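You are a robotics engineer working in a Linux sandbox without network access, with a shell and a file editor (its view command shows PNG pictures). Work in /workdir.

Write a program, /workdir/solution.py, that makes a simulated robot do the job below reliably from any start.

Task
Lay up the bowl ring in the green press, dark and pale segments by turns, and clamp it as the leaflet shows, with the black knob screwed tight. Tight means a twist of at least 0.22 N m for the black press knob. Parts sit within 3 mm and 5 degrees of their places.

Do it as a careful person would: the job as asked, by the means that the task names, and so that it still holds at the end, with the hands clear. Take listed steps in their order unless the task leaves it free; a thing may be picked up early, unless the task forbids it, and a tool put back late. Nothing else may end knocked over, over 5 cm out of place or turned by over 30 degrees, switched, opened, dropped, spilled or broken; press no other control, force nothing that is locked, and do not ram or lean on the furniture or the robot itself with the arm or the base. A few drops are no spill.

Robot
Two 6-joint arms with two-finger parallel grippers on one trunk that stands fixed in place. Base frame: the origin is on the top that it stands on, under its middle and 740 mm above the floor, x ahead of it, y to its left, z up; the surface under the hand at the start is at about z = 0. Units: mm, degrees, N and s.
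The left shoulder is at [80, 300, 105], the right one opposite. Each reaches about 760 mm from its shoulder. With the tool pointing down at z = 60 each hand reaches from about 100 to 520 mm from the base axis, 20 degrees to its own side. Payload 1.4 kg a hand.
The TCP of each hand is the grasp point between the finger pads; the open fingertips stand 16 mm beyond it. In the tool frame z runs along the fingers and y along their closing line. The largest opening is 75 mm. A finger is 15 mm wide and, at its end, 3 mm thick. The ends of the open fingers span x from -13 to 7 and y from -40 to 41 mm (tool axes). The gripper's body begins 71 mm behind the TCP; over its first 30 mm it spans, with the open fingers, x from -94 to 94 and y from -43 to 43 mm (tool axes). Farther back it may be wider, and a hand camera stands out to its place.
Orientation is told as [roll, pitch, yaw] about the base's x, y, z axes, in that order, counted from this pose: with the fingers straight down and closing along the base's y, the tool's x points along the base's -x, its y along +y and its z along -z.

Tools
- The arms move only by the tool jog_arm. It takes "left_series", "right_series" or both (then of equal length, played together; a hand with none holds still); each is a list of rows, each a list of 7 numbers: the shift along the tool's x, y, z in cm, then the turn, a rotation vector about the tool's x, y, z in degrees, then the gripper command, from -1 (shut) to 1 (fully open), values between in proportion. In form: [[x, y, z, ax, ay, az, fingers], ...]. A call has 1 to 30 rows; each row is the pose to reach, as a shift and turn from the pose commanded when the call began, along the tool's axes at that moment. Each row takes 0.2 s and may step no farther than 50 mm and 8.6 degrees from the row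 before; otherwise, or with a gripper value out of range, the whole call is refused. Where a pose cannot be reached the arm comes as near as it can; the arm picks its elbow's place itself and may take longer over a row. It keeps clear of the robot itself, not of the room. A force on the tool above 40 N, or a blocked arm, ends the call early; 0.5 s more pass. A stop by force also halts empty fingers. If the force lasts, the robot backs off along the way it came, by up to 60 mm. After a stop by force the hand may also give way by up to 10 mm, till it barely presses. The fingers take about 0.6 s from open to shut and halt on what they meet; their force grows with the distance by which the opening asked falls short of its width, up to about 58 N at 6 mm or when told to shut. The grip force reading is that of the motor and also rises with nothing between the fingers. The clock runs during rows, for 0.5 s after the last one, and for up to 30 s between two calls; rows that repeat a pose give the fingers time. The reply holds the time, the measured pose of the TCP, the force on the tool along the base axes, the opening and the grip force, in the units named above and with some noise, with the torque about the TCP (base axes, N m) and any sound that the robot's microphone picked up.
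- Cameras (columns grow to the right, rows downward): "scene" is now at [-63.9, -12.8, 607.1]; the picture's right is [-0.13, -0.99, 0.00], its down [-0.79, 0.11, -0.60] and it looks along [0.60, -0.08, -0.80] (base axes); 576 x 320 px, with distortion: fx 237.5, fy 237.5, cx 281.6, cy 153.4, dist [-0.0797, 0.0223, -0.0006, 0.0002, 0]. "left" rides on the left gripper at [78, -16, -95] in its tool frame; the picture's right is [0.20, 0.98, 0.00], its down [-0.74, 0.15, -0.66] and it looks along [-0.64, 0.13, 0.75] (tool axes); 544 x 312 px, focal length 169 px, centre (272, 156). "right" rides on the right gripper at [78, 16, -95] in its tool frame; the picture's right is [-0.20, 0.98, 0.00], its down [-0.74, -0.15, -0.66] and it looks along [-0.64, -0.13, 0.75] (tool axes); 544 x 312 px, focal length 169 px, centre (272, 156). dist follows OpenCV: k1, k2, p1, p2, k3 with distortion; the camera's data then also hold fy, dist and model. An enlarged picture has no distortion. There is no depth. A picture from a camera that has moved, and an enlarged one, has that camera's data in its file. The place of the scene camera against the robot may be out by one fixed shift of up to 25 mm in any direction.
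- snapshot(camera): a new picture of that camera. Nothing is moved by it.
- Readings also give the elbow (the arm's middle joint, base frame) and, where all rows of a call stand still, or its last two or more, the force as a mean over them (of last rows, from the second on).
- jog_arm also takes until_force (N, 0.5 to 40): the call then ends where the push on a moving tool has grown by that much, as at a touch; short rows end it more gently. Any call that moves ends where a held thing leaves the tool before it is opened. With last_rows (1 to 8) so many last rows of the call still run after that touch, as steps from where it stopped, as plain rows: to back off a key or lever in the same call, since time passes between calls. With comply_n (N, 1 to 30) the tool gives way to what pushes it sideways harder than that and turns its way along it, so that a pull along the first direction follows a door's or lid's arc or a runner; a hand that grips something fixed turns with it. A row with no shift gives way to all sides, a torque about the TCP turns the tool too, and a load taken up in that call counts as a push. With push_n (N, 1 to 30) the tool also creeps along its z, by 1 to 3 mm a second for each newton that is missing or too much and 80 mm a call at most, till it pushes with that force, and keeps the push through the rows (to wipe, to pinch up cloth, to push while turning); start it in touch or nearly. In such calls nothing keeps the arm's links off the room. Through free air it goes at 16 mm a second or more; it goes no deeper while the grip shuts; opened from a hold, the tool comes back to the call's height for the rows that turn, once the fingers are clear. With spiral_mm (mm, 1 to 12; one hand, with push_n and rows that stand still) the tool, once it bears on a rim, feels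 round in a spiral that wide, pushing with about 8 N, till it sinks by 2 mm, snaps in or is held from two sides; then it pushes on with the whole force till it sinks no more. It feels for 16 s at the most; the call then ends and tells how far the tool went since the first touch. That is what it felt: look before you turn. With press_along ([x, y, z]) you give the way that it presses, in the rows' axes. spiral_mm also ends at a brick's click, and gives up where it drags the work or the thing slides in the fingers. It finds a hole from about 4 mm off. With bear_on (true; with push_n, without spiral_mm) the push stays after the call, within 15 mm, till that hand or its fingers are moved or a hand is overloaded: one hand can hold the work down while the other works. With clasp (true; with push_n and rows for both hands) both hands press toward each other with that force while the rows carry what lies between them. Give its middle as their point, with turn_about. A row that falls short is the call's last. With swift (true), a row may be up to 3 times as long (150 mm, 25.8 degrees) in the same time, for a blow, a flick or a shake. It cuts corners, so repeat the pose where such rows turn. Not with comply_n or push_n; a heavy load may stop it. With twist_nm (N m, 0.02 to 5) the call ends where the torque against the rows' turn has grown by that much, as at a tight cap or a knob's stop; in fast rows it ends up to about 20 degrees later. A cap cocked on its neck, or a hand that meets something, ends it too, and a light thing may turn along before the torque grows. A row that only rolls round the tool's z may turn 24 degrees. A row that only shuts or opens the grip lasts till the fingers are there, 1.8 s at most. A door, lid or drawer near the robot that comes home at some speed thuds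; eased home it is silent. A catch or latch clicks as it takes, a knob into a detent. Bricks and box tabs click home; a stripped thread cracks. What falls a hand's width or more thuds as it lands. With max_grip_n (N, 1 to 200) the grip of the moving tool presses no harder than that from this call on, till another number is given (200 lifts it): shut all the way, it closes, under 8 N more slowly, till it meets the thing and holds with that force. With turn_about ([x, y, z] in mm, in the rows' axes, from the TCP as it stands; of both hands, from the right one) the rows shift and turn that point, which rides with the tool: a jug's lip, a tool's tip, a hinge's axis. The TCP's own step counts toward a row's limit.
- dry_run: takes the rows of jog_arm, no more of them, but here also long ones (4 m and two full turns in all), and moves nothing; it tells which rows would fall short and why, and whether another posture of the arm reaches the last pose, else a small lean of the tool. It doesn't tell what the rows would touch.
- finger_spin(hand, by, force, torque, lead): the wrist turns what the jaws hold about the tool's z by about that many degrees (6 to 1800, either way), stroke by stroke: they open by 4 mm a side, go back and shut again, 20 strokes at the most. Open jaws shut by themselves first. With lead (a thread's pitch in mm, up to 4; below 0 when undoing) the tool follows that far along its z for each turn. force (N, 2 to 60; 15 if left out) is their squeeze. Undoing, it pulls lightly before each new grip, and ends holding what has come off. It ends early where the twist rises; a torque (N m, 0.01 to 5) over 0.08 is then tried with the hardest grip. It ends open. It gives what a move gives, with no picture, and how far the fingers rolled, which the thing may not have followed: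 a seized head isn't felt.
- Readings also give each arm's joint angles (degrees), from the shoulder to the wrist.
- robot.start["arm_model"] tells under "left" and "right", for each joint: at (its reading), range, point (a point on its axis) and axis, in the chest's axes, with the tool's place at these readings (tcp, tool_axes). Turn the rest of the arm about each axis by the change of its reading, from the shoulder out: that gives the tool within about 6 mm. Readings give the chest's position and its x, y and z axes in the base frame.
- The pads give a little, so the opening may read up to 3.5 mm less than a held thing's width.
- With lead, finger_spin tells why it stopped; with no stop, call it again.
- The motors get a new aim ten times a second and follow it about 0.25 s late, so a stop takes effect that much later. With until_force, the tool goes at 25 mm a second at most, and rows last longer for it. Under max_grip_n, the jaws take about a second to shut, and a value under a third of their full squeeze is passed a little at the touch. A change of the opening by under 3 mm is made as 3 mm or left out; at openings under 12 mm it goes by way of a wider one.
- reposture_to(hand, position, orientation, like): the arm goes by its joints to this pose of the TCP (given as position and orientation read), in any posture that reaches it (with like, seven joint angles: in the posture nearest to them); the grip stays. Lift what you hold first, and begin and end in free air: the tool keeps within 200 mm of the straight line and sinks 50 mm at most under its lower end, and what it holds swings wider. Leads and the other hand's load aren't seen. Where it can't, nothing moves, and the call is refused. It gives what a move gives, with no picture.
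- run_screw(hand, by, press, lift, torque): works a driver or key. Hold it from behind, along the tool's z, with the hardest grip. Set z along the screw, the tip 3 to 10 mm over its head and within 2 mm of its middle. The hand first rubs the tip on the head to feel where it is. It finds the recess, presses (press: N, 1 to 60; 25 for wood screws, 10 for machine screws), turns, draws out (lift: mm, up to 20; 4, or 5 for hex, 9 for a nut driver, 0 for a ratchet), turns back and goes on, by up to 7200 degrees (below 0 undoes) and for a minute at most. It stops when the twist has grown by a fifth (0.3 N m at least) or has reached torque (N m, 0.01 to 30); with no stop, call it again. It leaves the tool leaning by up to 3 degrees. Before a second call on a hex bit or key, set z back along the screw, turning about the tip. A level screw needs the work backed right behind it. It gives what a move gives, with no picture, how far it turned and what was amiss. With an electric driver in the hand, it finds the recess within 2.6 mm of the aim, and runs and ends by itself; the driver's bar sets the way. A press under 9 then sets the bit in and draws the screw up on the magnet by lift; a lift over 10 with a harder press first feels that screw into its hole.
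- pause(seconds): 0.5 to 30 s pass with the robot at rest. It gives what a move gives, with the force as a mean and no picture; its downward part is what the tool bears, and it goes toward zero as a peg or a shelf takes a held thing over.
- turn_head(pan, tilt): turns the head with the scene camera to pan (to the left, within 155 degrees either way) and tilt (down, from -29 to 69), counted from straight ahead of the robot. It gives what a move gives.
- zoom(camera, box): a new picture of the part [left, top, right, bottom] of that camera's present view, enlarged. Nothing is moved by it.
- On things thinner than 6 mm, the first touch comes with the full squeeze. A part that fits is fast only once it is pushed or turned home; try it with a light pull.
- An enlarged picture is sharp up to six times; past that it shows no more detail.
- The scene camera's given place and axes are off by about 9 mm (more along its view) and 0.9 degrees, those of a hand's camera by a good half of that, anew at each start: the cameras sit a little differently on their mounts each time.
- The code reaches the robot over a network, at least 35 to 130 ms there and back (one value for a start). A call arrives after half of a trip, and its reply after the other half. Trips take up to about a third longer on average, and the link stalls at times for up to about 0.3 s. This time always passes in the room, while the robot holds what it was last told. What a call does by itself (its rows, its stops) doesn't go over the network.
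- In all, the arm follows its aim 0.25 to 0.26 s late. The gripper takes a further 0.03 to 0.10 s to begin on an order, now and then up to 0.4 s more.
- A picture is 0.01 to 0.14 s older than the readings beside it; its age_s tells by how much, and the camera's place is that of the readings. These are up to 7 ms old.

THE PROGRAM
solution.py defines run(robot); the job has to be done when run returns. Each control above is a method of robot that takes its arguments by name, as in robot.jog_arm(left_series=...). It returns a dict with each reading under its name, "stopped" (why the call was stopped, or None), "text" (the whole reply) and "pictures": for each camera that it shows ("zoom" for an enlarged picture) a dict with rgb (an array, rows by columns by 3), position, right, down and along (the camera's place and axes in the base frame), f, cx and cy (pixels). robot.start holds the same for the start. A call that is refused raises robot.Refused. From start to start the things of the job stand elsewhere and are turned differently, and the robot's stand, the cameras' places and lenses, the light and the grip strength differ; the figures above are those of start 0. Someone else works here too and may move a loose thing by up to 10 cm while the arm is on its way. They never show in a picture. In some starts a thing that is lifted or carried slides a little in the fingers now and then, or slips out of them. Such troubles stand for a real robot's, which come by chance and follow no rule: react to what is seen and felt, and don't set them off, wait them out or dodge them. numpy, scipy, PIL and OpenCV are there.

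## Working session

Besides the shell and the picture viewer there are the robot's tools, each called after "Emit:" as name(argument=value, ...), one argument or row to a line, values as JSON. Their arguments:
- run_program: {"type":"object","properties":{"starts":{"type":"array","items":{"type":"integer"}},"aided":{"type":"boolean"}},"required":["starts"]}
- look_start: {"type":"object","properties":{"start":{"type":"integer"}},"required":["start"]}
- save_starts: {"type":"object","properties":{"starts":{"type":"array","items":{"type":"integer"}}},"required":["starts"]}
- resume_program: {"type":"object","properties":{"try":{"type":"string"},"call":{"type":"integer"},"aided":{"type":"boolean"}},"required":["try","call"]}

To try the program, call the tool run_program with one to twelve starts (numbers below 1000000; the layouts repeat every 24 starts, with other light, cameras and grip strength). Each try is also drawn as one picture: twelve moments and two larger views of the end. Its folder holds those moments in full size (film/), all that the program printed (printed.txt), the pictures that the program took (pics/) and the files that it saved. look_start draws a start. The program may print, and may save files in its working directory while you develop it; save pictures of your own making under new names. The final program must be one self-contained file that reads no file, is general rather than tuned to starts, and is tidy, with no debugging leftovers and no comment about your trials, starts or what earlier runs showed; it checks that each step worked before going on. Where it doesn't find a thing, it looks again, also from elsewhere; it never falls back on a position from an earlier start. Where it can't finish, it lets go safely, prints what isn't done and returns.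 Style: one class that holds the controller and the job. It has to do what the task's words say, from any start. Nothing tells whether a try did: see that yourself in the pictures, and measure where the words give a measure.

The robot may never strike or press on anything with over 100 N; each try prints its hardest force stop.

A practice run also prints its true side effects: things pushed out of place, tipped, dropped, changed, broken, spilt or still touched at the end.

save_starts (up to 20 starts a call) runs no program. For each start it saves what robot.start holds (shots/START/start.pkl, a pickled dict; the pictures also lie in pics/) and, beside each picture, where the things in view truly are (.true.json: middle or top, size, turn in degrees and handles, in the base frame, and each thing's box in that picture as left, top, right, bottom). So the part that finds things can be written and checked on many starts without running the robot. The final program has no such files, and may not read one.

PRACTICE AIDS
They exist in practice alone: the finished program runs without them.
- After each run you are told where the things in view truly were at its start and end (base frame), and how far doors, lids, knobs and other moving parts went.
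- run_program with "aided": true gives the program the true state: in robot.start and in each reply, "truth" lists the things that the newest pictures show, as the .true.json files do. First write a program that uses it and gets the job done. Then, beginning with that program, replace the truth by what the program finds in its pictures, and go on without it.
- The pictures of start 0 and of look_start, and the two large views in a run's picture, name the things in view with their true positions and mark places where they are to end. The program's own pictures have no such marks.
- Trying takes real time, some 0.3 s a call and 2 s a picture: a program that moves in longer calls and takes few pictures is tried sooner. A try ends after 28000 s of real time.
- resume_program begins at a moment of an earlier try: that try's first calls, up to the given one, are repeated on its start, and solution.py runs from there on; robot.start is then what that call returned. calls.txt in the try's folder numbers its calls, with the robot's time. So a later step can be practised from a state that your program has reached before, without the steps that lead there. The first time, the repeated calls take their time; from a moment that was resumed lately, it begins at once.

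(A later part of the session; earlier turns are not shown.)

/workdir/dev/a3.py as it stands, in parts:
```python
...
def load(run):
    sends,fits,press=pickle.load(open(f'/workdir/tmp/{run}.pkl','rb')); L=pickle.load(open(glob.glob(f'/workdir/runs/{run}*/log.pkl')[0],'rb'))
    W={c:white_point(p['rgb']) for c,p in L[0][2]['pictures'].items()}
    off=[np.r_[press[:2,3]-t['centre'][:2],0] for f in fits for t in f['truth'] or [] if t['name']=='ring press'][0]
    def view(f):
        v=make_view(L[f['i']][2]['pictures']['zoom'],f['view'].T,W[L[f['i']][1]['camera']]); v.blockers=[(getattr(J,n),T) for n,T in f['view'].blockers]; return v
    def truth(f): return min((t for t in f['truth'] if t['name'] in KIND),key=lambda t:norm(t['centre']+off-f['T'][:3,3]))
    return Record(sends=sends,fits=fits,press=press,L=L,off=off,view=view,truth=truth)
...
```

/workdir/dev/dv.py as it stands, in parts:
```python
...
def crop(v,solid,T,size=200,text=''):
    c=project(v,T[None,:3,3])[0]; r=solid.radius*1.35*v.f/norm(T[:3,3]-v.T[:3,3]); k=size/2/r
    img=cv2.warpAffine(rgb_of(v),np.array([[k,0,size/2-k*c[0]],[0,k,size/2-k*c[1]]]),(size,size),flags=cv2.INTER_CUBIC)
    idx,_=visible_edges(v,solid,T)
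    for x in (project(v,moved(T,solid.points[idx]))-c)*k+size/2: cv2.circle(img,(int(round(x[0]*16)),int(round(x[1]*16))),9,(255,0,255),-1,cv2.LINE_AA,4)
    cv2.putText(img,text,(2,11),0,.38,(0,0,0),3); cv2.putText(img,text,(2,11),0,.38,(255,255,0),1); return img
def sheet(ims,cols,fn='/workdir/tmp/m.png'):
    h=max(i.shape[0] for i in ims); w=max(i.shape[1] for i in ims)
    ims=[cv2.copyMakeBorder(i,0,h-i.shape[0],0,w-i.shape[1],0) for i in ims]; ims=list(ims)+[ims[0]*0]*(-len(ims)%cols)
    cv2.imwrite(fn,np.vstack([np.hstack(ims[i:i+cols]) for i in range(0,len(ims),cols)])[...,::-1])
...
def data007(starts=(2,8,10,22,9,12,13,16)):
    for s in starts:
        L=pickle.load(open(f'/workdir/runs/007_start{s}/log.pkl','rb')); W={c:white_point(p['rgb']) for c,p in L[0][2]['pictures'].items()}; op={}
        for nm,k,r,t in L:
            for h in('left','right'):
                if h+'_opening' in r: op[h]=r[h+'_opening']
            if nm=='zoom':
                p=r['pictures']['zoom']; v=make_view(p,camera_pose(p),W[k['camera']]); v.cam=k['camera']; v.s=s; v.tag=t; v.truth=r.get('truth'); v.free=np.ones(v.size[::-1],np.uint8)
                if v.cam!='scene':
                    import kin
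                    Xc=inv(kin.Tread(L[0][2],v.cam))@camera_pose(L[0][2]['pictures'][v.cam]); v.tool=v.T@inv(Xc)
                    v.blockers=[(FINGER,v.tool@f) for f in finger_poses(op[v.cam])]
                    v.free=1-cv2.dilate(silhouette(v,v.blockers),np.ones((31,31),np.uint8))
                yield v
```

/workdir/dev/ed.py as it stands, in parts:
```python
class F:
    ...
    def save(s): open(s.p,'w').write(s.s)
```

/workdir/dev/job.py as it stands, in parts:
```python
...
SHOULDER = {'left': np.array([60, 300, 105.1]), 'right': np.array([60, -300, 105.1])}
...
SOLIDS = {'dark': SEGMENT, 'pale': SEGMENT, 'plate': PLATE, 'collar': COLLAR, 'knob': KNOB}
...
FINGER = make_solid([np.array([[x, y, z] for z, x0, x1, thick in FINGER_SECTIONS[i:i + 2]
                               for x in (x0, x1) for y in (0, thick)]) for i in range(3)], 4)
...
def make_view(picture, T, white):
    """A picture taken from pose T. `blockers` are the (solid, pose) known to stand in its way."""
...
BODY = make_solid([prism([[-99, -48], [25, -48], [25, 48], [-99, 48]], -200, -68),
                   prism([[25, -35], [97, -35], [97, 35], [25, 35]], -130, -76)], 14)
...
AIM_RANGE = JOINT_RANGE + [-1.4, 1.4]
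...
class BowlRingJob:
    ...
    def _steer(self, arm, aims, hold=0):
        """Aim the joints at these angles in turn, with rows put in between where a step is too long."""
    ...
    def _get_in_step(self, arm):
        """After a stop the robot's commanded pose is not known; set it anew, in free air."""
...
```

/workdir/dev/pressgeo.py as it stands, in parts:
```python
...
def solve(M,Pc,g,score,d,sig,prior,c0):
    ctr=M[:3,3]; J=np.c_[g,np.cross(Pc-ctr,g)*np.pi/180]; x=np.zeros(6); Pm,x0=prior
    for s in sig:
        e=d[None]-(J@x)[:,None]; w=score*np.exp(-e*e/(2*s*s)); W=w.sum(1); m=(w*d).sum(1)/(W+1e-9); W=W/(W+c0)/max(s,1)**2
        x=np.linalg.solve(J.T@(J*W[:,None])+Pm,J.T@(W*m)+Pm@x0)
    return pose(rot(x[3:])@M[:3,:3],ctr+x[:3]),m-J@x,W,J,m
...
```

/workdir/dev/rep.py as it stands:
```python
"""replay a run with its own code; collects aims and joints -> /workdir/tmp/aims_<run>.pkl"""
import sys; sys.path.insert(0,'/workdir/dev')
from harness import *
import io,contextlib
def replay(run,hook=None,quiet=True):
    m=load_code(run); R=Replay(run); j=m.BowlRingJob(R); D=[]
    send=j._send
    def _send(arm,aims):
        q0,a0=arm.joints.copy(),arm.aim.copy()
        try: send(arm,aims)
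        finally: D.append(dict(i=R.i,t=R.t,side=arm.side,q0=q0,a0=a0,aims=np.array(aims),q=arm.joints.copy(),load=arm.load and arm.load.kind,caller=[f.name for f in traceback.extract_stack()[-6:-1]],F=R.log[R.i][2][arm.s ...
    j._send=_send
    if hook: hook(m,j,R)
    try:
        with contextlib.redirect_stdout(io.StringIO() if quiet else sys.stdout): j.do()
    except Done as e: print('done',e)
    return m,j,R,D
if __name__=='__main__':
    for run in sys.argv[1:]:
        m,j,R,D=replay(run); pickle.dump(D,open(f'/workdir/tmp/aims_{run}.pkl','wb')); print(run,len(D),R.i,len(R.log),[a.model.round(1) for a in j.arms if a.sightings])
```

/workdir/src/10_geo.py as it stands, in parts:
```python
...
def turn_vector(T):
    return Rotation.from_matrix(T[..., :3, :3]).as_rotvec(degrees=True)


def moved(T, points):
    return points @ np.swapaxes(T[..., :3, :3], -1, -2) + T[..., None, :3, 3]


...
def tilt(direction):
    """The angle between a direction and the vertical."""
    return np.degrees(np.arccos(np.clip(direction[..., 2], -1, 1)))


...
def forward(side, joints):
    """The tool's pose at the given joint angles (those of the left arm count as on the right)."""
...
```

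```bash
cd /workdir/dev && export OMP_NUM_THREADS=1 && cat > t13.py <<'E'
from dv import *
import glob
np.set_printoptions(precision=2,suppress=True,linewidth=220)
for f in sorted(glob.glob('/workdir/tmp/aims_019*.pkl')):
    D=pickle.load(open(f,'rb'))
    for side in('left','right'):
        rows=[]
        for d in D:
            if d['side']!=side or '_travel' not in d['caller'] or len(d['aims'])<3: continue
            A=np.vstack([d['a0'],np.clip(d['aims'],*AIM_RANGE.T)])
            if abs(A[-1]-A[-2]).max()>1e-6: continue
            if f.endswith('start2.pkl') and d['t']>320: continue
            way=np.zeros(6)
            for jn in range(6):
                a=A[:,jn]; k=len(a)-1
                while k>0 and abs(a[k]-a[-1])<3.5: k-=1
                seg=np.diff(a[k:])
                if abs(a[k]-a[-1])>=3.5 and ((seg>=-1e-6).all() or (seg<=1e-6).all()): way[jn]=np.sign(a[-1]-a[k])
            reach=norm(forward(side,d['q'])[:2,3]-SHOULDER[side][:2])
            rows.append([*(A[-1]-d['q']),*way,reach,*d['q'],d['load']=='plate'])
        if len(rows)<12: continue
        r=np.array(rows); print(f[-15:-4],side,len(r))
        for jn in range(6):
            m=(r[:,6+jn]!=0)&(r[:,-1]==0)&(abs(r[:,jn])<4); w=r[m,6+jn]; x=(r[m,12]-300)/300; M=np.c_[w,np.ones(m.sum()),w*x,x]
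            c=np.linalg.solve(M.T@M+np.diag([0,0,.05,.05])+1e-6*np.eye(4),M.T@r[m,jn]); print('   J',jn+1,m.sum(),'fric %.2f bias %.2f | per reach fric %.2f bias %.2f  rms %.2f'%(*c,np.std(r[m,jn]-M@c)), 'plate',[(int(a),round(b,1)) for a,b in r[r[:,-1]==1][:,[6+jn,jn]]] or '')
E
python t13.py
```

```text
_019_start0 right 45
   J 1 38 fric 0.28 bias 0.03 | per reach fric -0.46 bias 0.30  rms 0.25 plate [(1, np.float64(0.4))]
   J 2 40 fric 0.94 bias -0.14 | per reach fric 1.39 bias -0.51  rms 0.34 plate [(1, np.float64(0.4))]
   J 3 40 fric 0.90 bias -0.16 | per reach fric 0.11 bias -0.50  rms 0.66 plate [(1, np.float64(0.5))]
   J 4 37 fric 0.76 bias -0.05 | per reach fric -0.12 bias 0.57  rms 0.43 plate [(1, np.float64(0.1))]
   J 5 18 fric 0.94 bias 0.02 | per reach fric 0.03 bias 0.19  rms 0.20 plate [(0, np.float64(-0.1))]
   J 6 34 fric 0.72 bias 0.02 | per reach fric -0.05 bias 0.49  rms 0.20 plate [(0, np.float64(0.8))]
019_start10 left 52
   J 1 43 fric 0.24 bias -0.00 | per reach fric -0.45 bias 0.01  rms 0.13 plate 
   J 2 43 fric 1.02 bias -0.16 | per reach fric 0.84 bias 0.20  rms 0.55 plate 
   J 3 42 fric 0.81 bias -0.16 | per reach fric -0.30 bias -0.16  rms 0.41 plate 
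   J 4 43 fric 0.58 bias 0.05 | per reach fric 0.20 bias -0.45  rms 0.49 plate 
   J 5 36 fric 0.82 bias 0.02 | per reach fric 0.33 bias 0.09  rms 0.40 plate 
   J 6 43 fric 0.68 bias -0.06 | per reach fric 0.05 bias -0.13  rms 0.14 plate 
019_start12 right 46
   J 1 43 fric 0.29 bias -0.03 | per reach fric -0.40 bias -0.08  rms 0.23 plate [(1, np.float64(0.3))]
   J 2 39 fric 0.79 bias 0.00 | per reach fric 0.72 bias -0.05  rms 0.25 plate [(1, np.float64(0.0))]
   J 3 39 fric 0.87 bias -0.24 | per reach fric -0.53 bias 0.17  rms 0.30 plate [(1, np.float64(0.6))]
   J 4 38 fric 0.74 bias 0.08 | per reach fric 0.46 bias 0.91  rms 0.42 plate [(1, np.float64(0.3))]
   J 5 25 fric 0.86 bias 0.01 | per reach fric -0.09 bias 0.10  rms 0.19 plate [(0, np.float64(0.1))]
   J 6 41 fric 0.79 bias 0.01 | per reach fric 0.06 bias 0.09  rms 0.21 plate [(-1, np.float64(-0.6))]
019_start13 right 95
   J 1 75 fric 0.44 bias -0.13 | per reach fric -0.89 bias 0.32  rms 0.25 plate 
   J 2 90 fric 0.70 bias 0.06 | per reach fric 2.10 bias -1.18  rms 0.34 plate 
   J 3 83 fric 0.91 bias -0.18 | per reach fric 0.72 bias 0.50  rms 0.40 plate 
   J 4 88 fric 0.77 bias 0.02 | per reach fric -0.13 bias -0.17  rms 0.33 plate 
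   J 5 85 fric 1.07 bias 0.13 | per reach fric -0.56 bias -0.20  rms 0.18 plate 
   J 6 92 fric 0.94 bias -0.06 | per reach fric -0.12 bias -0.22  rms 0.28 plate 
019_start17 left 97
   J 1 38 fric 0.30 bias -0.13 | per reach fric -0.28 bias 0.22  rms 0.18 plate 
   J 2 90 fric 0.91 bias 0.03 | per reach fric 0.19 bias -0.35  rms 0.31 plate 
   J 3 92 fric 1.36 bias -0.39 | per reach fric -1.91 bias 1.43  rms 0.54 plate 
   J 4 90 fric 0.81 bias 0.06 | per reach fric 0.21 bias -0.43  rms 0.29 plate 
   J 5 87 fric 0.92 bias 0.12 | per reach fric -0.19 bias 0.04  rms 0.18 plate 
   J 6 95 fric 0.78 bias -0.06 | per reach fric -0.24 bias 0.20  rms 0.18 plate 
_019_start2 left 35
   J 1 31 fric 0.15 bias 0.04 | per reach fric -0.39 bias -0.14  rms 0.15 plate 
   J 2 32 fric 0.98 bias -0.22 | per reach fric 1.20 bias 0.07  rms 0.34 plate 
   J 3 32 fric 0.90 bias -0.10 | per reach fric 0.12 bias -0.07  rms 0.52 plate 
   J 4 27 fric 0.65 bias -0.02 | per reach fric -0.28 bias 0.25  rms 0.25 plate 
   J 5 25 fric 0.88 bias 0.04 | per reach fric 0.11 bias -0.06  rms 0.21 plate 
   J 6 30 fric 0.59 bias -0.02 | per reach fric 0.13 bias 0.08  rms 0.21 plate 
019_start22 left 67
   J 1 52 fric 0.25 bias 0.01 | per reach fric -0.08 bias -0.06  rms 0.18 plate [(1, np.float64(0.6)), (1, np.float64(-0.1)), (-1, np.float64(-0.1))]
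   J 2 59 fric 0.93 bias -0.13 | per reach fric 0.76 bias 0.46  rms 0.35 plate [(-1, np.float64(-2.2)), (1, np.float64(0.8)), (1, np.float64(0.5))]
   J 3 56 fric 0.85 bias -0.15 | per reach fric -0.06 bias -0.51  rms 0.60 plate [(1, np.float64(0.7)), (1, np.float64(0.1)), (-1, np.float64(-1.7))]
   J 4 51 fric 0.80 bias -0.31 | per reach fric 0.09 bias 0.93  rms 0.54 plate [(-1, np.float64(-2.2)), (-1, np.float64(-1.6)), (1, np.float64(0.7))]
   J 5 42 fric 0.97 bias -0.05 | per reach fric -0.05 bias 0.16  rms 0.17 plate [(0, np.float64(-0.5)), (0, np.float64(0.2)), (0, np.float64(0.8))]
   J 6 56 fric 0.67 bias -0.05 | per reach fric 0.17 bias 0.02  rms 0.16 plate [(-1, np.float64(-0.6)), (0, np.float64(-0.9)), (0, np.float64(0.5))]
_019_start8 left 106
   J 1 73 fric 0.18 bias 0.03 | per reach fric 0.07 bias -0.06  rms 0.21 plate 
   J 2 99 fric 1.01 bias -0.07 | per reach fric -0.00 bias 0.44  rms 0.52 plate 
   J 3 94 fric 1.55 bias -0.26 | per reach fric -1.60 bias -0.19  rms 0.86 plate 
   J 4 87 fric 0.74 bias -0.13 | per reach fric 0.18 bias 0.31  rms 0.47 plate 
   J 5 74 fric 1.07 bias 0.25 | per reach fric -0.16 bias -0.55  rms 0.18 plate 
   J 6 89 fric 0.58 bias 0.09 | per reach fric 0.21 bias -0.39  rms 0.21 plate 
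```

```bash
cd /workdir/dev && export OMP_NUM_THREADS=1 && cat > t14.py <<'E'
from dv import *
np.set_printoptions(precision=1,suppress=True,linewidth=220,floatmode='fixed')
D=pickle.load(open(f'/workdir/tmp/aims_{sys.argv[1]}.pkl','rb')); t0,t1=map(float,sys.argv[2:4])
for d in D:
    if t0<=d['t']<=t1:
        A=d['aims']; c=[x for x in d['caller'] if x not in('_steer','_send')][-2:]
        fl='flick '+str(A[-2]-A[-1]) if c[-1]=='_settle' else 'aim   '+str(A[-1]-d['q0'])
        print(d['i'],'%.0f'%d['t'],'/'.join(c).ljust(18),len(A),fl,'moved',d['q']-d['q0'],'q',d['q'])
E
python t14.py 019_start22 497 520; echo; python t14.py 019_start22 879 890
```

```text
390 498 _find_stud/_settle 3 flick [ 0.0  0.0  0.0 -3.4 -2.1 -1.3] moved [-0.1  0.0  0.0  0.0 -0.3 -0.1] q [-26.6  10.0  91.8  50.3  86.3  -7.7]
393 499 _find_stud/_settle 3 flick [ 0.0  2.3  0.0 -2.8  3.4 -1.5] moved [ 0.1  0.6 -0.0 -0.0  0.7 -0.2] q [-26.4  10.6  91.8  50.3  87.1  -7.8]
394 501 _find_stud/_settle 3 flick [ 0.0 -3.2  0.0 -3.1  1.7  1.3] moved [ 0.0 -0.0  0.0 -0.0  0.2  0.1] q [-26.4  10.6  91.8  50.3  87.3  -7.7]
395 502 _find_stud/_settle 3 flick [ 0.0 -3.6  0.0 -3.5  0.0  1.4] moved [-0.1 -0.3  0.1 -0.2 -0.0  0.1] q [-26.5  10.4  91.9  50.1  87.3  -7.6]
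396 503 _find_stud/_settle 3 flick [ 0.0 -3.3  0.0 -3.0 -1.6  1.4] moved [-0.0 -0.2  0.1 -0.0 -0.1  0.0] q [-26.5  10.2  92.0  50.0  87.2  -7.6]
397 504 _find_stud/_settle 3 flick [ 0.0 -3.2  0.0 -3.6 -1.6  0.0] moved [ 0.0 -0.1  0.1 -0.1 -0.1 -0.0] q [-26.5  10.1  92.1  49.9  87.1  -7.6]
400 506 _find_stud/_settle 3 flick [ 0.0 -2.9  0.0 -2.6  1.4  0.0] moved [-0.1 -0.0 -0.0  0.1 -0.0 -0.0] q [-26.5  10.1  92.1  50.1  87.2  -7.6]
401 507 _find_stud/_settle 3 flick [ 0.0 -2.8  0.0 -3.2 -1.5  0.0] moved [ 0.1  0.1 -0.0 -0.0 -0.0 -0.0] q [-26.4  10.2  92.1  50.0  87.1  -7.6]
402 508 _find_stud/_settle 3 flick [ 0.0 -3.2  0.0 -3.4  1.8  0.0] moved [-0.1 -0.1  0.1 -0.2  0.2  0.1] q [-26.5  10.1  92.2  49.8  87.4  -7.5]
403 509 _find_stud/_settle 3 flick [ 0.0 -3.1  0.0 -3.1 -2.3  1.4] moved [-0.1 -0.0 -0.0 -0.0 -0.2  0.0] q [-26.5  10.0  92.2  49.8  87.2  -7.5]
404 510 _find_stud/_settle 3 flick [ 0.0 -3.5  0.0 -3.4 -2.4  0.0] moved [ 0.0 -0.3  0.0 -0.0 -0.4  0.0] q [-26.5   9.8  92.2  49.8  86.8  -7.5]
407 512 _find_stud/_settle 3 flick [ 0.0  2.4  0.0 -2.6  2.2  0.0] moved [-0.1  0.6 -0.1  0.1  0.2  0.0] q [-26.5  10.4  92.2  49.9  87.1  -7.5]
408 513 _find_stud/_settle 3 flick [ 0.0 -3.1  0.0 -2.9  0.0  1.3] moved [ 0.0 -0.0  0.0  0.0  0.0  0.1] q [-26.5  10.4  92.2  49.9  87.1  -7.5]
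409 514 _find_stud/_settle 3 flick [ 0.0 -3.5  0.0 -3.3  1.4  0.0] moved [ 0.0 -0.2  0.0 -0.1  0.1  0.0] q [-26.5  10.2  92.2  49.8  87.2  -7.5]
410 515 _find_stud/_settle 3 flick [ 0.0 -3.3  0.0 -3.6 -1.4  1.4] moved [-0.1 -0.0  0.1 -0.1 -0.0  0.1] q [-26.6  10.1  92.3  49.7  87.2  -7.4]
411 517 _find_stud/_settle 3 flick [ 0.0 -3.3  0.0 -3.4 -1.6  1.3] moved [ 0.0 -0.0  0.0  0.0 -0.1  0.0] q [-26.5  10.1  92.3  49.7  87.1  -7.4]
414 518 _find_stud/_lean   2 aim   [0.0 2.5 0.0 0.0 0.0 0.0] moved [-0.0  0.3 -0.0  0.3 -0.0 -0.0] q [-26.5  10.4  92.4  49.9  87.1  -7.4]
415 519 _find_stud/_lean   2 aim   [ 0.0 -1.9  0.0  0.0  0.0  0.0] moved [-0.0 -0.1 -0.2  0.2 -0.0 -0.0] q [-26.6  10.3  92.2  50.1  87.1  -7.4]
416 520 _find_stud/_settle 3 flick [ 0.0 -3.1  0.0 -2.9  0.0  0.0] moved [ 0.1  0.0  0.1 -0.1  0.1  0.0] q [-26.5  10.3  92.3  50.0  87.1  -7.4]

802 880 _travel/_follow    17 aim   [ -55.2   70.1  -59.9    9.8   11.0 -107.9] moved [ -55.3   68.9  -59.4    3.7   10.0 -107.1] q [   4.6   60.3   24.3   79.9  100.6 -108.6]
804 882 _travel/_follow    6 aim   [ 3.6  5.8 -2.9  4.5  8.2  4.7] moved [ 3.4  4.2  1.9 -1.6  7.0  3.8] q [   7.9   65.4   24.3   79.3  107.6 -104.9]
805 883 _settle/_follow    2 aim   [-0.7 -4.1  1.3  3.6  1.2  0.0] moved [-0.4 -3.9  2.6  2.2  0.3  0.0] q [   7.6   61.5   26.9   81.5  107.9 -104.9]
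806 885 _glide/_follow     5 aim   [ 0.0  4.4  2.3 -3.2  0.0  0.0] moved [ 0.1  1.3  4.7 -3.9  0.0  0.0] q [   7.7   62.8   31.6   77.6  107.9 -104.9]
807 886 _take/_settle      3 flick [ 0.0  0.0  0.0 -2.8  3.8  0.0] moved [ 0.1  0.1  0.8 -1.0  0.9 -0.0] q [   7.8   62.9   32.4   76.6  108.8 -104.9]
808 887 _take/_settle      3 flick [ 0.0 -4.2  0.0 -1.6  2.2  1.3] moved [ 0.1 -1.8  2.2 -1.2  0.3  0.1] q [   7.9   61.1   34.6   75.4  109.0 -104.8]
809 888 _take/_settle      3 flick [-2.0  4.0 -3.2  1.8 -4.0 -2.9] moved [-0.2  0.3  0.1  0.1 -1.0 -0.5] q [   7.7   61.4   34.7   75.5  108.0 -105.3]
810 889 _take/_settle      3 flick [-1.7  3.5 -3.8  1.6 -1.4 -1.8] moved [-0.1  0.8  1.0 -0.2  0.1 -0.1] q [   7.6   62.1   35.7   75.3  108.1 -105.4]
```

```bash
cd /workdir/dev && export OMP_NUM_THREADS=1 && cat > t15.py <<'E'
from dv import *
import glob
np.set_printoptions(precision=2,suppress=True,linewidth=220)
R=[];T=[]
for f in sorted(glob.glob('/workdir/tmp/aims_019*.pkl')):
    D=pickle.load(open(f,'rb'))
    for d in D:
        if f.endswith('start2.pkl') and d['t']>320 or f.endswith('start10.pkl') and d['t']>440: continue
        A=d['aims']
        if abs(A[:,2]-d['q0'][2]).max()<0.15 and '_settle' in d['caller']: R.append([d['q0'][2],d['q'][2]-d['q0'][2],d['load']=='plate'])
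        if '_travel' in d['caller'] and len(A)>3 and abs(A[-1]-A[-2]).max()<1e-6: T.append([A[-1,2],*(np.clip(A[-1],*AIM_RANGE.T)-d['q'])[1:4]])
R=np.array(R);T=np.array(T)
for lo in [20,25,30,35,40,45,50,60,70,90,110]:
    m=(R[:,0]>=lo)&(R[:,0]<lo+(5 if lo<50 else 10 if lo<70 else 20))&(R[:,2]==0); n=(T[:,0]>=lo-2*(lo==20))&(T[:,0]<lo+(5 if lo<50 else 10 if lo<70 else 20))
    print(lo,m.sum(),R[m,1][:12] if m.sum()<13 else (R[m,1].mean().round(2),R[m,1].std().round(2)),'| travel',n.sum(),T[n,1:][:4].tolist() and T[n,1:].mean(0),T[n,1:].std(0))
E
python t15.py 2>/dev/null; python t14.py 019_start22 930 950;  python t14.py 019_start22 1020 1030
```

```text
20 1 [2.38] | travel 7 [ 1.1  -0.81  2.17] [1.13 2.88 3.34]
25 10 [-0.21  0.51  0.1   0.08  1.54 -0.18 -0.41  0.71  1.67  2.06] | travel 9 [ 0.94 -0.42  0.53] [0.98 1.06 1.62]
30 8 [0.42 0.57 0.42 0.59 0.75 2.22 2.58 1.78] | travel 3 [ 0.49 -1.48  1.56] [1.34 1.22 1.27]
35 7 [ 2.44 -0.07  0.02  0.41  0.76  0.78  1.97] | travel 5 [ 1.51 -1.12  0.25] [0.57 1.13 0.55]
40 4 [-0.12  0.04 -0.32 -1.58] | travel 9 [ 1.04 -0.92  0.67] [0.49 1.18 0.74]
45 21 (np.float64(0.17), np.float64(0.34)) | travel 12 [ 1.2  -0.87  0.57] [0.3  0.73 0.48]
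50 70 (np.float64(0.02), np.float64(0.18)) | travel 38 [ 0.84 -0.92  0.43] [1.13 1.18 0.93]
60 81 (np.float64(0.01), np.float64(0.11)) | travel 35 [ 0.64 -0.87  0.56] [1.09 0.94 0.63]
70 225 (np.float64(0.01), np.float64(0.08)) | travel 197 [ 0.18 -0.15 -0.02] [1.04 1.07 0.84]
90 124 (np.float64(-0.0), np.float64(0.04)) | travel 93 [ 0.17  0.02 -0.21] [1.03 0.93 0.77]
110 76 (np.float64(-0.03), np.float64(0.08)) | travel 123 [-0.06  0.26 -0.16] [0.83 0.92 0.82]
844 930 _travel/_follow    8 aim   [  2.0 -24.6  25.3 -18.4   4.3  17.7] moved [  1.5 -23.5  24.8 -17.4   3.1  16.7] q [  9.8  40.0  54.8  63.9 114.9 -85.1]
846 933 _travel/_follow    8 aim   [ -8.7  14.7 -20.3  10.8 -27.0  -1.0] moved [ -8.5  12.7 -18.3   9.1 -26.2  -0.3] q [  1.3  52.9  36.2  73.2  88.7 -85.5]
849 941 _travel/_follow    32 aim   [-13.1   6.5  -6.3   8.1 -11.7 195.6] moved [-12.8   6.2  -6.2   8.7 -10.6 195.0] q [-11.5  59.3  29.6  82.0  78.1 109.4]
851 942 _travel/_follow    2 aim   [-2.0 -5.3 12.5 -8.4 -4.2  3.1] moved [-1.6 -3.3 11.1 -6.8 -2.8  2.3] q [-13.0  56.4  39.8  75.6  75.3 111.7]
852 943 _glide/_follow     4 aim   [ 0.9 -0.2  7.1 -7.5 -1.2  1.5] moved [ 0.4 -0.1  6.7 -6.0 -0.5  0.7] q [-12.7  56.4  46.5  69.6  74.9 112.4]
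853 944 _take/_settle      3 flick [ 0.0  3.3  0.0 -3.9 -3.7 -1.5] moved [-0.1 -0.0  0.6 -1.4 -0.9 -0.2] q [-12.7  56.4  47.1  68.2  74.0 112.2]
854 946 _take/_settle      3 flick [ 0.0 -3.8  0.0 -1.7 -2.0 -1.3] moved [-0.0 -0.3  0.5 -0.0  0.1 -0.1] q [-12.7  56.1  47.6  68.2  74.1 112.1]
855 947 _take/_settle      3 flick [ 0.0 -3.8  0.0 -2.6 -2.7  0.0] moved [-0.0 -0.3 -0.1 -0.6 -0.4 -0.0] q [-12.8  55.8  47.5  67.6  73.8 112.1]
856 948 _take/_settle      3 flick [ 0.0  3.5  0.0  1.6 -1.9  0.0] moved [-0.0  0.0  0.9 -0.1 -0.0  0.0] q [-12.8  55.8  48.4  67.6  73.7 112.1]
857 950 _take/_set_grip    4 aim   [0.0 0.0 0.0 0.0 0.0 0.0] moved [ 0.0  0.1 -0.3 -0.6 -0.1  0.0] q [-12.8  55.9  48.1  66.9  73.6 112.1]
903 1023 _travel/_follow    33 aim   [-116.2   35.4   -3.7   -4.3    3.4   92.5] moved [-116.2   34.3   -2.9   -3.6    3.0   91.7] q [-56.5  25.5  80.9  70.8  92.1  93.2]
905 1024 _travel/_follow    2 aim   [ 0.0  1.7  6.7 -7.3 -1.6  0.0] moved [-0.1  0.4  6.4 -6.1 -0.5 -0.2] q [-56.4  25.9  87.2  64.7  91.6  93.1]
906 1026 _take/_settle      3 flick [ 0.0  0.0  0.0 -3.4 -1.7  1.6] moved [-0.1 -0.0 -0.0 -0.6 -0.0  0.1] q [-56.5  25.9  87.2  64.1  91.6  93.2]
907 1027 _glide/_follow     4 aim   [ 0.0  2.6  4.5 -6.0  0.0  0.0] moved [-0.0  1.1  3.9 -4.8  0.0 -0.1] q [-56.5  27.0  91.0  59.3  91.6  93.1]
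908 1028 _take/_settle      3 flick [ 0.0  2.5  0.0 -2.7 -2.0  1.3] moved [-0.0  0.1 -0.0 -0.4 -0.3  0.0] q [-56.6  27.2  91.0  58.9  91.4  93.1]
909 1030 _take/_set_grip    4 aim   [0.0 0.0 0.0 0.0 0.0 0.0] moved [-0.0 -0.0  0.0  0.0  0.0 -0.0] q [-56.6  27.2  91.0  58.9  91.4  93.1]
```

```bash
cd /workdir/dev && export OMP_NUM_THREADS=1 && cat > t16.py <<'E'
# keep all hand views used by _search with their outcome
from rep import *
from dv import crop,sheet,cv2
import copy
for run in sys.argv[1:]:
    V=[]
    def hook(m,j,R):
        s0=j._search
        def search(view,middle,size,kinds,close):
            old=list(j.loose); free=view.free.copy(); bl=list(view.blockers); s0(view,middle,size,kinds,close)
            if close:
                new=[(p.kind,p.T,p.merit) for p in j.loose if not any(p is o for o in old)]
                V.append(dict(i=R.i,t=R.t,T=view.T,cam=R.log[R.i][1]['camera'],pic=R.log[R.i][2]['pictures']['zoom'],white=j.white,free=free,fingers=[b[1] for b in bl],middle=middle,size=size,kinds=list(kinds),new=new,old=[(p.kind,p.T,p.merit,p.seen) for p in old],placed=[(p.kind,p.T) for p in j.placed],press=j.press,board=j.board,truth=R.truth))
        j._search=search
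    m,j,R,D=replay(run,hook); pickle.dump(V,open(f'/workdir/tmp/views_{run}.pkl','wb'))
E
(python t16.py 019_start22 019_start0 019_start12 019_start10 & python t16.py 019_start8 019_start17 019_start13 019_start2; wait)
cat >> dv.py <<'E'
def saved_view(d):
    v=make_view(d['pic'],d['T'],d['white'][d['cam']]); v.free=d['free'].copy(); v.blockers=[(FINGER,T) for T in d['fingers']]; return v
E
cat > t17.py <<'E'
from dv import *
ims=[]
for run in('019_start22','019_start8','019_start0','019_start12'):
  for d in pickle.load(open(f'/workdir/tmp/views_{run}.pkl','rb')):
    for k,T,mer in d['new']:
        if k=='collar' or norm(T[:2,3]-d['press'][:2,3])<90:
            v=saved_view(d); ims.append(crop(v,SOLIDS[k],T,230,f"{run[9:]} {d['i']} {mer:.2f} z{T[2,3]:.0f} t{tilt(abs(T[:3,2])):.0f} d{norm(T[:3,3]-v.T[:3,3]):.0f}"))
sheet(ims,5)
E
python t17.py
```

```text
done 349 reposture_to
```

View /workdir/tmp/m.png

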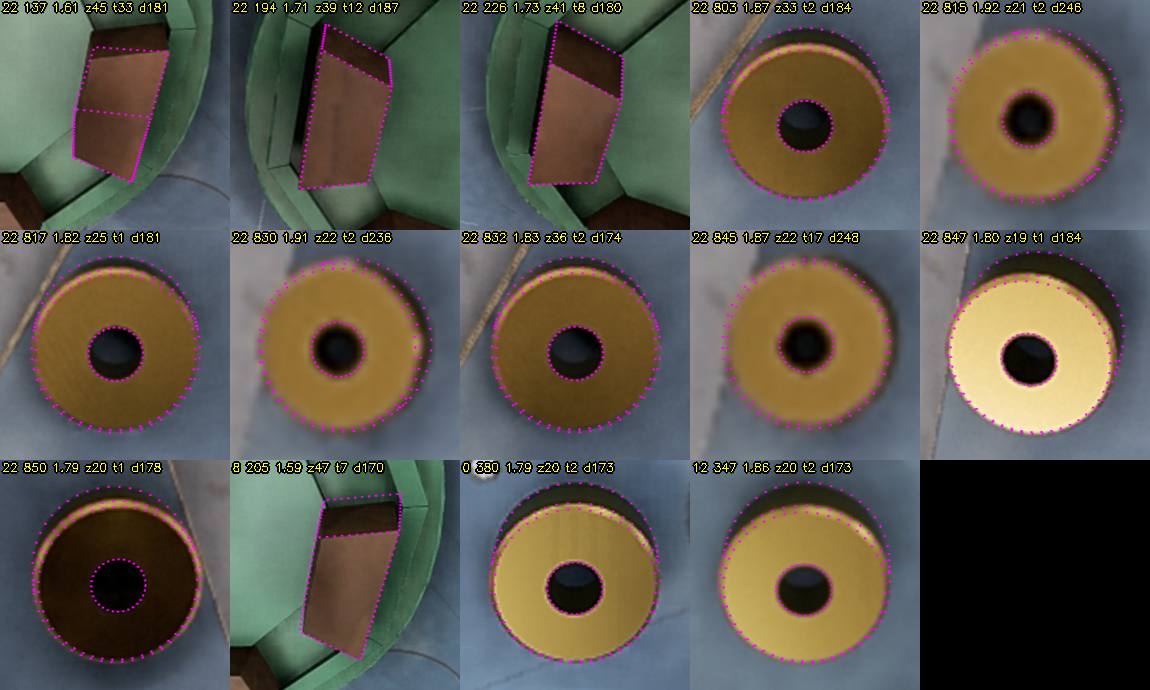

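```bash
cd /workdir/dev && cat > e5.py <<'E'
import pickle
arm=j.arms[0]; j._get_in_step(arm); j._steer(arm,[np.array([0,-5,85,65,90,0.])],hold=2)
rng=np.random.default_rng(0); out=[]
for n in range(420):
    q=np.array([rng.uniform(-85,60) if n%3==0 else rng.uniform(-20,20),rng.uniform(-40,35),0,rng.uniform(15,86),rng.uniform(45,135) if n%2 else rng.uniform(75,105),rng.uniform(-116,116)])
    qs=np.array([q+[0,0,c,0,0,0] for c in np.r_[92,np.arange(100,158,2.5)]])
    qs=np.vstack([np.linspace(arm.aim,qs[0],4)[1:-1],qs])
    st=inv(forward('left',arm.aim))@forward('left',qs)
    rows=np.c_[st[:,:3,3]/10,turn_vector(st),np.ones(len(qs))]
    try: r=R.dry_run(left_series=rows.tolist()); t=r['text']
    except R.Refused as e: t='REFUSED '+str(e)
    out.append((qs,t))
    if n<4: print(q,t)
pickle.dump(out,open('dry.pkl','wb'))
E
echo '{"code":"/workdir/dev/e5.py"}' > cfg.json
```

```text
(no output)
```

Emit:
run_program(
  starts=[2],
)

```text
start 2: the program ran to its end; ended at 35 s after 422 calls; force stops 0; side effects: none; picture: runs/020_start2/film.png
truly, at the start (base frame, mm): walnut segment middle [302.0, 459.0, 25.0], turned 179.0 degrees; maple segment middle [268.0, 412.0, 19.0], turned -159.0 degrees; walnut segment middle [251.0, 306.0, 11.0], turned -70.0 degrees; maple segment middle [389.0, 493.0, 20.0], turned 44.0 degrees; walnut segment middle [396.0, 355.0, 25.0], turned -96.0 degrees; maple segment middle [392.0, 266.0, 25.0], turned 147.0 degrees; walnut segment middle [528.0, 474.0, 25.0], turned -135.0 degrees; maple segment middle [268.0, 75.0, 21.0], turned 162.0 degrees; walnut segment middle [261.0, -90.0, 11.0], turned 97.0 degrees; maple segment middle [295.0, -169.0, 25.0], turned -82.0 degrees; clear press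 plate middle [510.0, -70.0, 33.0], turned -90.0 degrees; brass collar middle [633.0, 55.0, 13.0], turned 91.0 degrees; black press knob middle [376.0, -198.0, 25.0], turned -125.0 degrees; wheel tray middle [230.0, 920.0, 163.0], turned 89.0 degrees; truck chassis middle [460.0, 900.0, 149.0], turned 92.0 degrees; truck chassis middle [460.0, 900.0, 167.0], turned 91.0 degrees
truly, at the end (base frame, mm): walnut segment middle [302.0, 459.0, 25.0], turned 179.0 degrees; maple segment middle [268.0, 412.0, 19.0], turned -159.0 degrees; walnut segment middle [251.0, 306.0, 11.0], turned -70.0 degrees; maple segment middle [389.0, 493.0, 20.0], turned 44.0 degrees; walnut segment middle [396.0, 355.0, 25.0], turned -96.0 degrees; maple segment middle [392.0, 266.0, 25.0], turned 147.0 degrees; walnut segment middle [528.0, 474.0, 25.0], turned -135.0 degrees; maple segment middle [268.0, 75.0, 21.0], turned 162.0 degrees; walnut segment middle [261.0, -90.0, 11.0], turned 97.0 degrees; maple segment middle [295.0, -169.0, 25.0], turned -82.0 degrees; clear press plate middle [510.0, -70.0, 33.0], turned -90.0 degrees; brass collar middle [633.0, 55.0, 13.0], turned 91.0 degrees; black press knob middle [376.0, -198.0, 25.0], turned -125.0 degrees; ring press middle [420.0, 130.0, 57.0], turned -90.0 degrees; bowl ring board middle [450.0, 130.0, 11.0], turned -90.0 degrees; orange t-shirt middle [800.0, -298.0, 43.0], its own corners (two of the hem, then the upper outer ends) [[694.0, -276.0, 8.0], [915.0, -247.0, 17.0], [860.0, -302.0, 7.0], [767.0, -302.0, 7.0]], the middle of its top edge [896.0, -326.0, 8.0], 17% lying open
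```

```bash
cd /workdir/dev && echo '{}' > cfg.json; head -c 3000 ../runs/020_start2/out.txt
```

```text
[  7.4 -19.8   0.   17.9  75.5  72.7] every row is in reach
[ 16.5   5.5   0.   66.8  93.9 100.9] left hand would fall short: row 22, 23, 24, 25, 26, 27 (row 22: the arm would meet the robot's body; short by 7.0 mm and 1.0 degrees; no clear posture reaches the last pose from here)
[ 12.6 -39.8   0.   75.9  76.   53.3] left hand would fall short: row 20, 21, 22, 23, 24, 25, 26, 27 (row 20: the arm would meet the robot's body; short by 7.0 mm and 1.0 degrees; no clear posture reaches the last pose from here)
[-59.5  24.7   0.   53.4  72.  -17.9] left hand would fall short: row 21, 22, 23, 24, 25, 26, 27 (row 21: the arm would meet the robot's body; short by 8.0 mm and 1.0 degrees; no clear posture reaches the last pose from here)
```

```bash
cd /workdir/dev && export OMP_NUM_THREADS=1 && cat > t18.py <<'E'
from dv import *
import re
out=pickle.load(open('/workdir/runs/020_start2/dry.pkl','rb')); B=[]; other={}
for qs,t in out:
    m=re.search(r'\(row (\d+): ([^;]*);',t)
    if not m: B.append([*qs[-1],0]); B[-1][2]=160; continue
    if 'body' not in m.group(2): other[m.group(2)]=other.get(m.group(2),0)+1; continue
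    k=int(m.group(1))-1
    if k<3: print('early',k,qs[k],qs[2]); continue
    B.append([*(qs[k]+qs[k-1])/2,1])
B=np.array(B); print(len(B),other); np.save('/workdir/tmp/B.npy',B)
import matplotlib; matplotlib.use('Agg'); import matplotlib.pyplot as P
f,a=P.subplots(2,3,figsize=(14,8))
for ax,(i,c) in zip(a.ravel(),[(3,5),(5,3),(1,3),(4,3),(0,3)]):
    s=ax.scatter(B[:,i],B[:,2],c=abs(B[:,c]),s=14); ax.set_xlabel(f'J{i+1} colour |J{c+1}|'); ax.grid()
P.tight_layout(); P.savefig('/workdir/tmp/m.png',dpi=75)
E
python t18.py
```

```text
early 2 [-81.86  34.32  92.    36.03  88.83  10.55] [-81.86  34.32  92.    36.03  88.83  10.55]
414 {'joint 6 at its end (1 is at the shoulder)': 1, 'joint 4 at its end (1 is at the shoulder)': 2, 'joint 4, 6 at its end (1 is at the shoulder)': 1, 'the arm would meet the other arm': 1}Traceback (most recent call last):
  File "/workdir/dev/t18.py", line 12, in <module>
    import matplotlib; matplotlib.use('Agg'); import matplotlib.pyplot as P
    ^^^^^^^^^^^^^^^^^
ModuleNotFoundError: No module named 'matplotlib'
```

View /workdir/tmp/m.png

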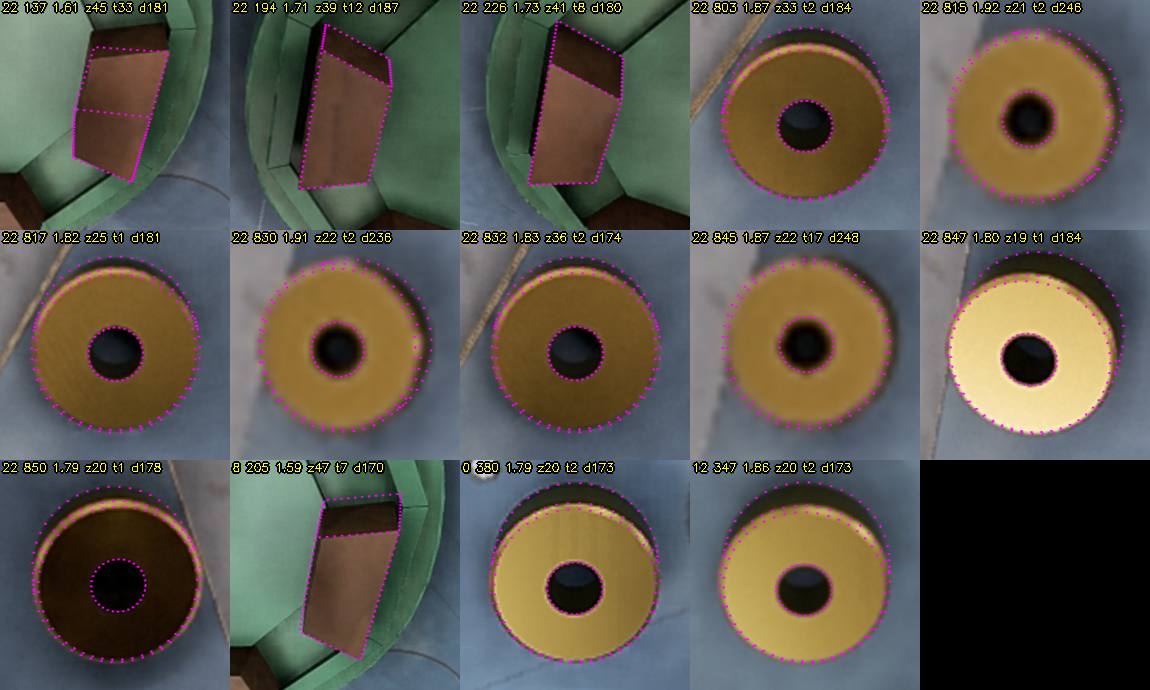

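```bash
cd /workdir/dev && export OMP_NUM_THREADS=1 && cat > t19.py <<'E'
from dv import *
B=np.load('/workdir/tmp/B.npy')
print('rows J4 bins, cols |J6| bins: min/median J3 limit')
for lo in range(15,86,10):
    print(lo,' | '.join((lambda m:'%3d/%3d/%3d'%(B[m,2].min(),np.median(B[m,2]),B[m,2].max()) if m.any() else '  -  ')((B[:,3]>=lo)&(B[:,3]<lo+10)&(abs(B[:,5])>=a)&(abs(B[:,5])<a+20)) for a in range(0,120,20)))
Q=B[:,:6]; Q=Q*[0,1,1,1,1,1]; T=forward('left',Q); sh=SHOULDER['left']+[20,0,0]; up=np.c_[np.sin(np.radians(Q[:,1])),0*Q[:,0],np.cos(np.radians(Q[:,1]))]
def seg(p,a,d,L): s=np.clip(((p-a)*d).sum(-1,keepdims=True),0,L); return norm(p-a-s*d,axis=-1)
from scipy.optimize import least_squares
def gap(x):
    g=[]
    for pt,r in((x[0:3],x[3]),(x[4:7],x[7])):
        p=moved(T,pt[None])[:,0]; g+=[seg(p,sh,up,264)-r,seg(p,SHOULDER['left']*[1,1,0],Z,x[8])-r-x[9]]
    return np.array(g)
def res(x): g=gap(x).min(0); return np.where(B[:,6]==1,g,np.minimum(g,0))
x=least_squares(res,[90,-16,-95,70,0,0,0,60,100,10],loss='soft_l1',f_scale=3).x; r=res(x); print(x,np.percentile(r[B[:,6]==1],[0,2,10,50,90,98,100]),np.bincount(gap(x).argmin(0)[B[:,6]==1]))
print(np.c_[B,r][np.argsort(-r)[:10]].round(0))
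E
python t19.py
```

```text
rows J4 bins, cols |J6| bins: min/median J3 limit
15 146/153/160 | 146/160/160 | 111/160/160 | 160/160/160 | 138/160/160 | 160/160/160
25 141/153/160 | 143/153/160 | 156/160/160 | 121/160/160 | 160/160/160 | 160/160/160
35 141/146/153 | 143/148/160 | 101/156/160 | 151/160/160 | 153/160/160 | 156/160/160
45 136/141/153 | 141/145/160 |  96/152/160 | 146/153/160 | 148/155/160 | 148/156/160
55 133/133/148 | 136/148/153 | 106/146/160 | 141/148/156 | 153/153/153 | 143/147/160
65 133/133/143 | 131/138/148 | 133/137/146 | 128/141/143 | 133/141/146 | 138/142/148
75 128/131/138 | 131/133/143 | 131/136/143 |  96/136/141 | 133/136/138 | 131/136/138
85 128/128/138 | 126/127/128 | 131/131/131 | 128/128/128 | 133/133/133 |   -  
[  70.79  -16.68 -130.16   74.75  -34.76    0.55  -65.78  118.09   99.64  -39.65] [-27.68 -17.39 -10.97   0.95  26.94 138.09 231.59] [109   0 161  10]
[[-84. -13. 111.  21.  95. -52.   1. 232.]
 [-85.   7. 101.  36. 102. -58.   1. 223.]
 [-81.  10. 121.  31.  97.  69.   1. 190.]
 [-80.  33.  96.  55.  52. -41.   1. 190.]
 [-77. -23. 139.  21.  80. -87.   1. 152.]
 [-67.   6. 131.  34.  87. -76.   1. 148.]
 [-77.  12.  96.  83. 104. -62.   1. 131.]
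 [-84.  14. 106.  63.  95.  43.   1. 117.]
 [ 42.  26. 144.  49.  48.  56.   1.  59.]
 [-58.  32. 129.  72.  89.  73.   1.  47.]]
```

```bash
cd /workdir/dev && export OMP_NUM_THREADS=1 && cat > t19.py <<'E'
from dv import *
import re
out=pickle.load(open('/workdir/runs/020_start2/dry.pkl','rb')); ok=[];bad=[]
for qs,t in out:
    m=re.search(r'\(row (\d+): ([^;]*);',t); k=int(m.group(1))-1 if m else len(qs)
    ok+=list(qs[:k])
    if m and 'body' in m.group(2): bad.append(qs[k])
ok=np.array(ok);bad=np.array(bad)
v=lambda q:q[:,2]+.3*q[:,3]
b=bad[v(bad)<151]; pts=np.vstack([BODY.points,[[0,0,16]]])
for x0 in(0,-30,-60,-90):
    d=lambda q:norm(moved(forward('left',q),pts)[...,:2]-[x0,0],axis=-1).min(1)
    print(x0,d(b).round(0),np.sort(d(ok))[:40:3].round(0))
print(np.c_[b,v(b),forward('left',b)[:,:3,3]].round(0))
print(np.sort(v(bad[abs(bad[:,5])>50]))[:30].round(0),np.sort(v(bad[abs(bad[:,5])>85]))[:30].round(0))
E
python t19.py
```

```text
0 [ 3. 25. 34. 33. 12.  4. 87.  1. 42.] [ 1.  3.  3.  3.  4.  5.  5.  6. 10. 21. 22. 24. 27. 30.]
-30 [ 11.  50.  63.  63.   2.  20. 113.   9.  72.] [ 3.  5.  7. 17. 18. 20. 21. 21. 22. 22. 23. 23. 28. 37.]
-60 [ 16.  77.  92.  92.  18.  49. 141.  30. 101.] [17. 17. 21. 21. 22. 25. 29. 32. 44. 50. 50. 51. 52. 52.]
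-90 [ 46. 106. 122. 122.  43.  79. 170.  58. 131.] [40. 41. 42. 44. 46. 47. 47. 53. 57. 68. 79. 80. 81. 81.]
[[ -84.  -13.  112.   21.   95.  -52.  119.   58. -108.  237.]
 [ -84.   14.  108.   63.   95.   43.  126.  104.   30.   45.]
 [ -81.   10.  122.   31.   97.   69.  132.  134.  -35.    6.]
 [ -67.    6.  132.   34.   87.  -76.  143.  137.   35.  -19.]
 [ -85.    7.  102.   36.  102.  -58.  113.   27. -117.  136.]
 [ -77.  -23.  140.   21.   80.  -87.  146.  118.  -20.  108.]
 [ -82.   34.   92.   36.   89.   11.  103.  133. -127.  -16.]
 [ -77.   12.  100.   83.  104.  -62.  125.   40.   44.  116.]
 [ -80.   33.  100.   55.   52.  -41.  116.  192.   -3.  -12.]]
[113. 119. 125. 132. 143. 146. 152. 153. 156. 156. 157. 157. 157. 157. 158. 158. 158. 158. 159. 159. 159. 160. 160. 160. 160. 160. 160. 161. 161. 161.] [146. 158. 160. 160. 160. 161. 161. 162. 162. 162. 162. 162. 162. 163. 163. 163. 164. 164. 164. 164. 164. 164. 165. 165. 165. 165. 165. 165. 165. 166.]
```

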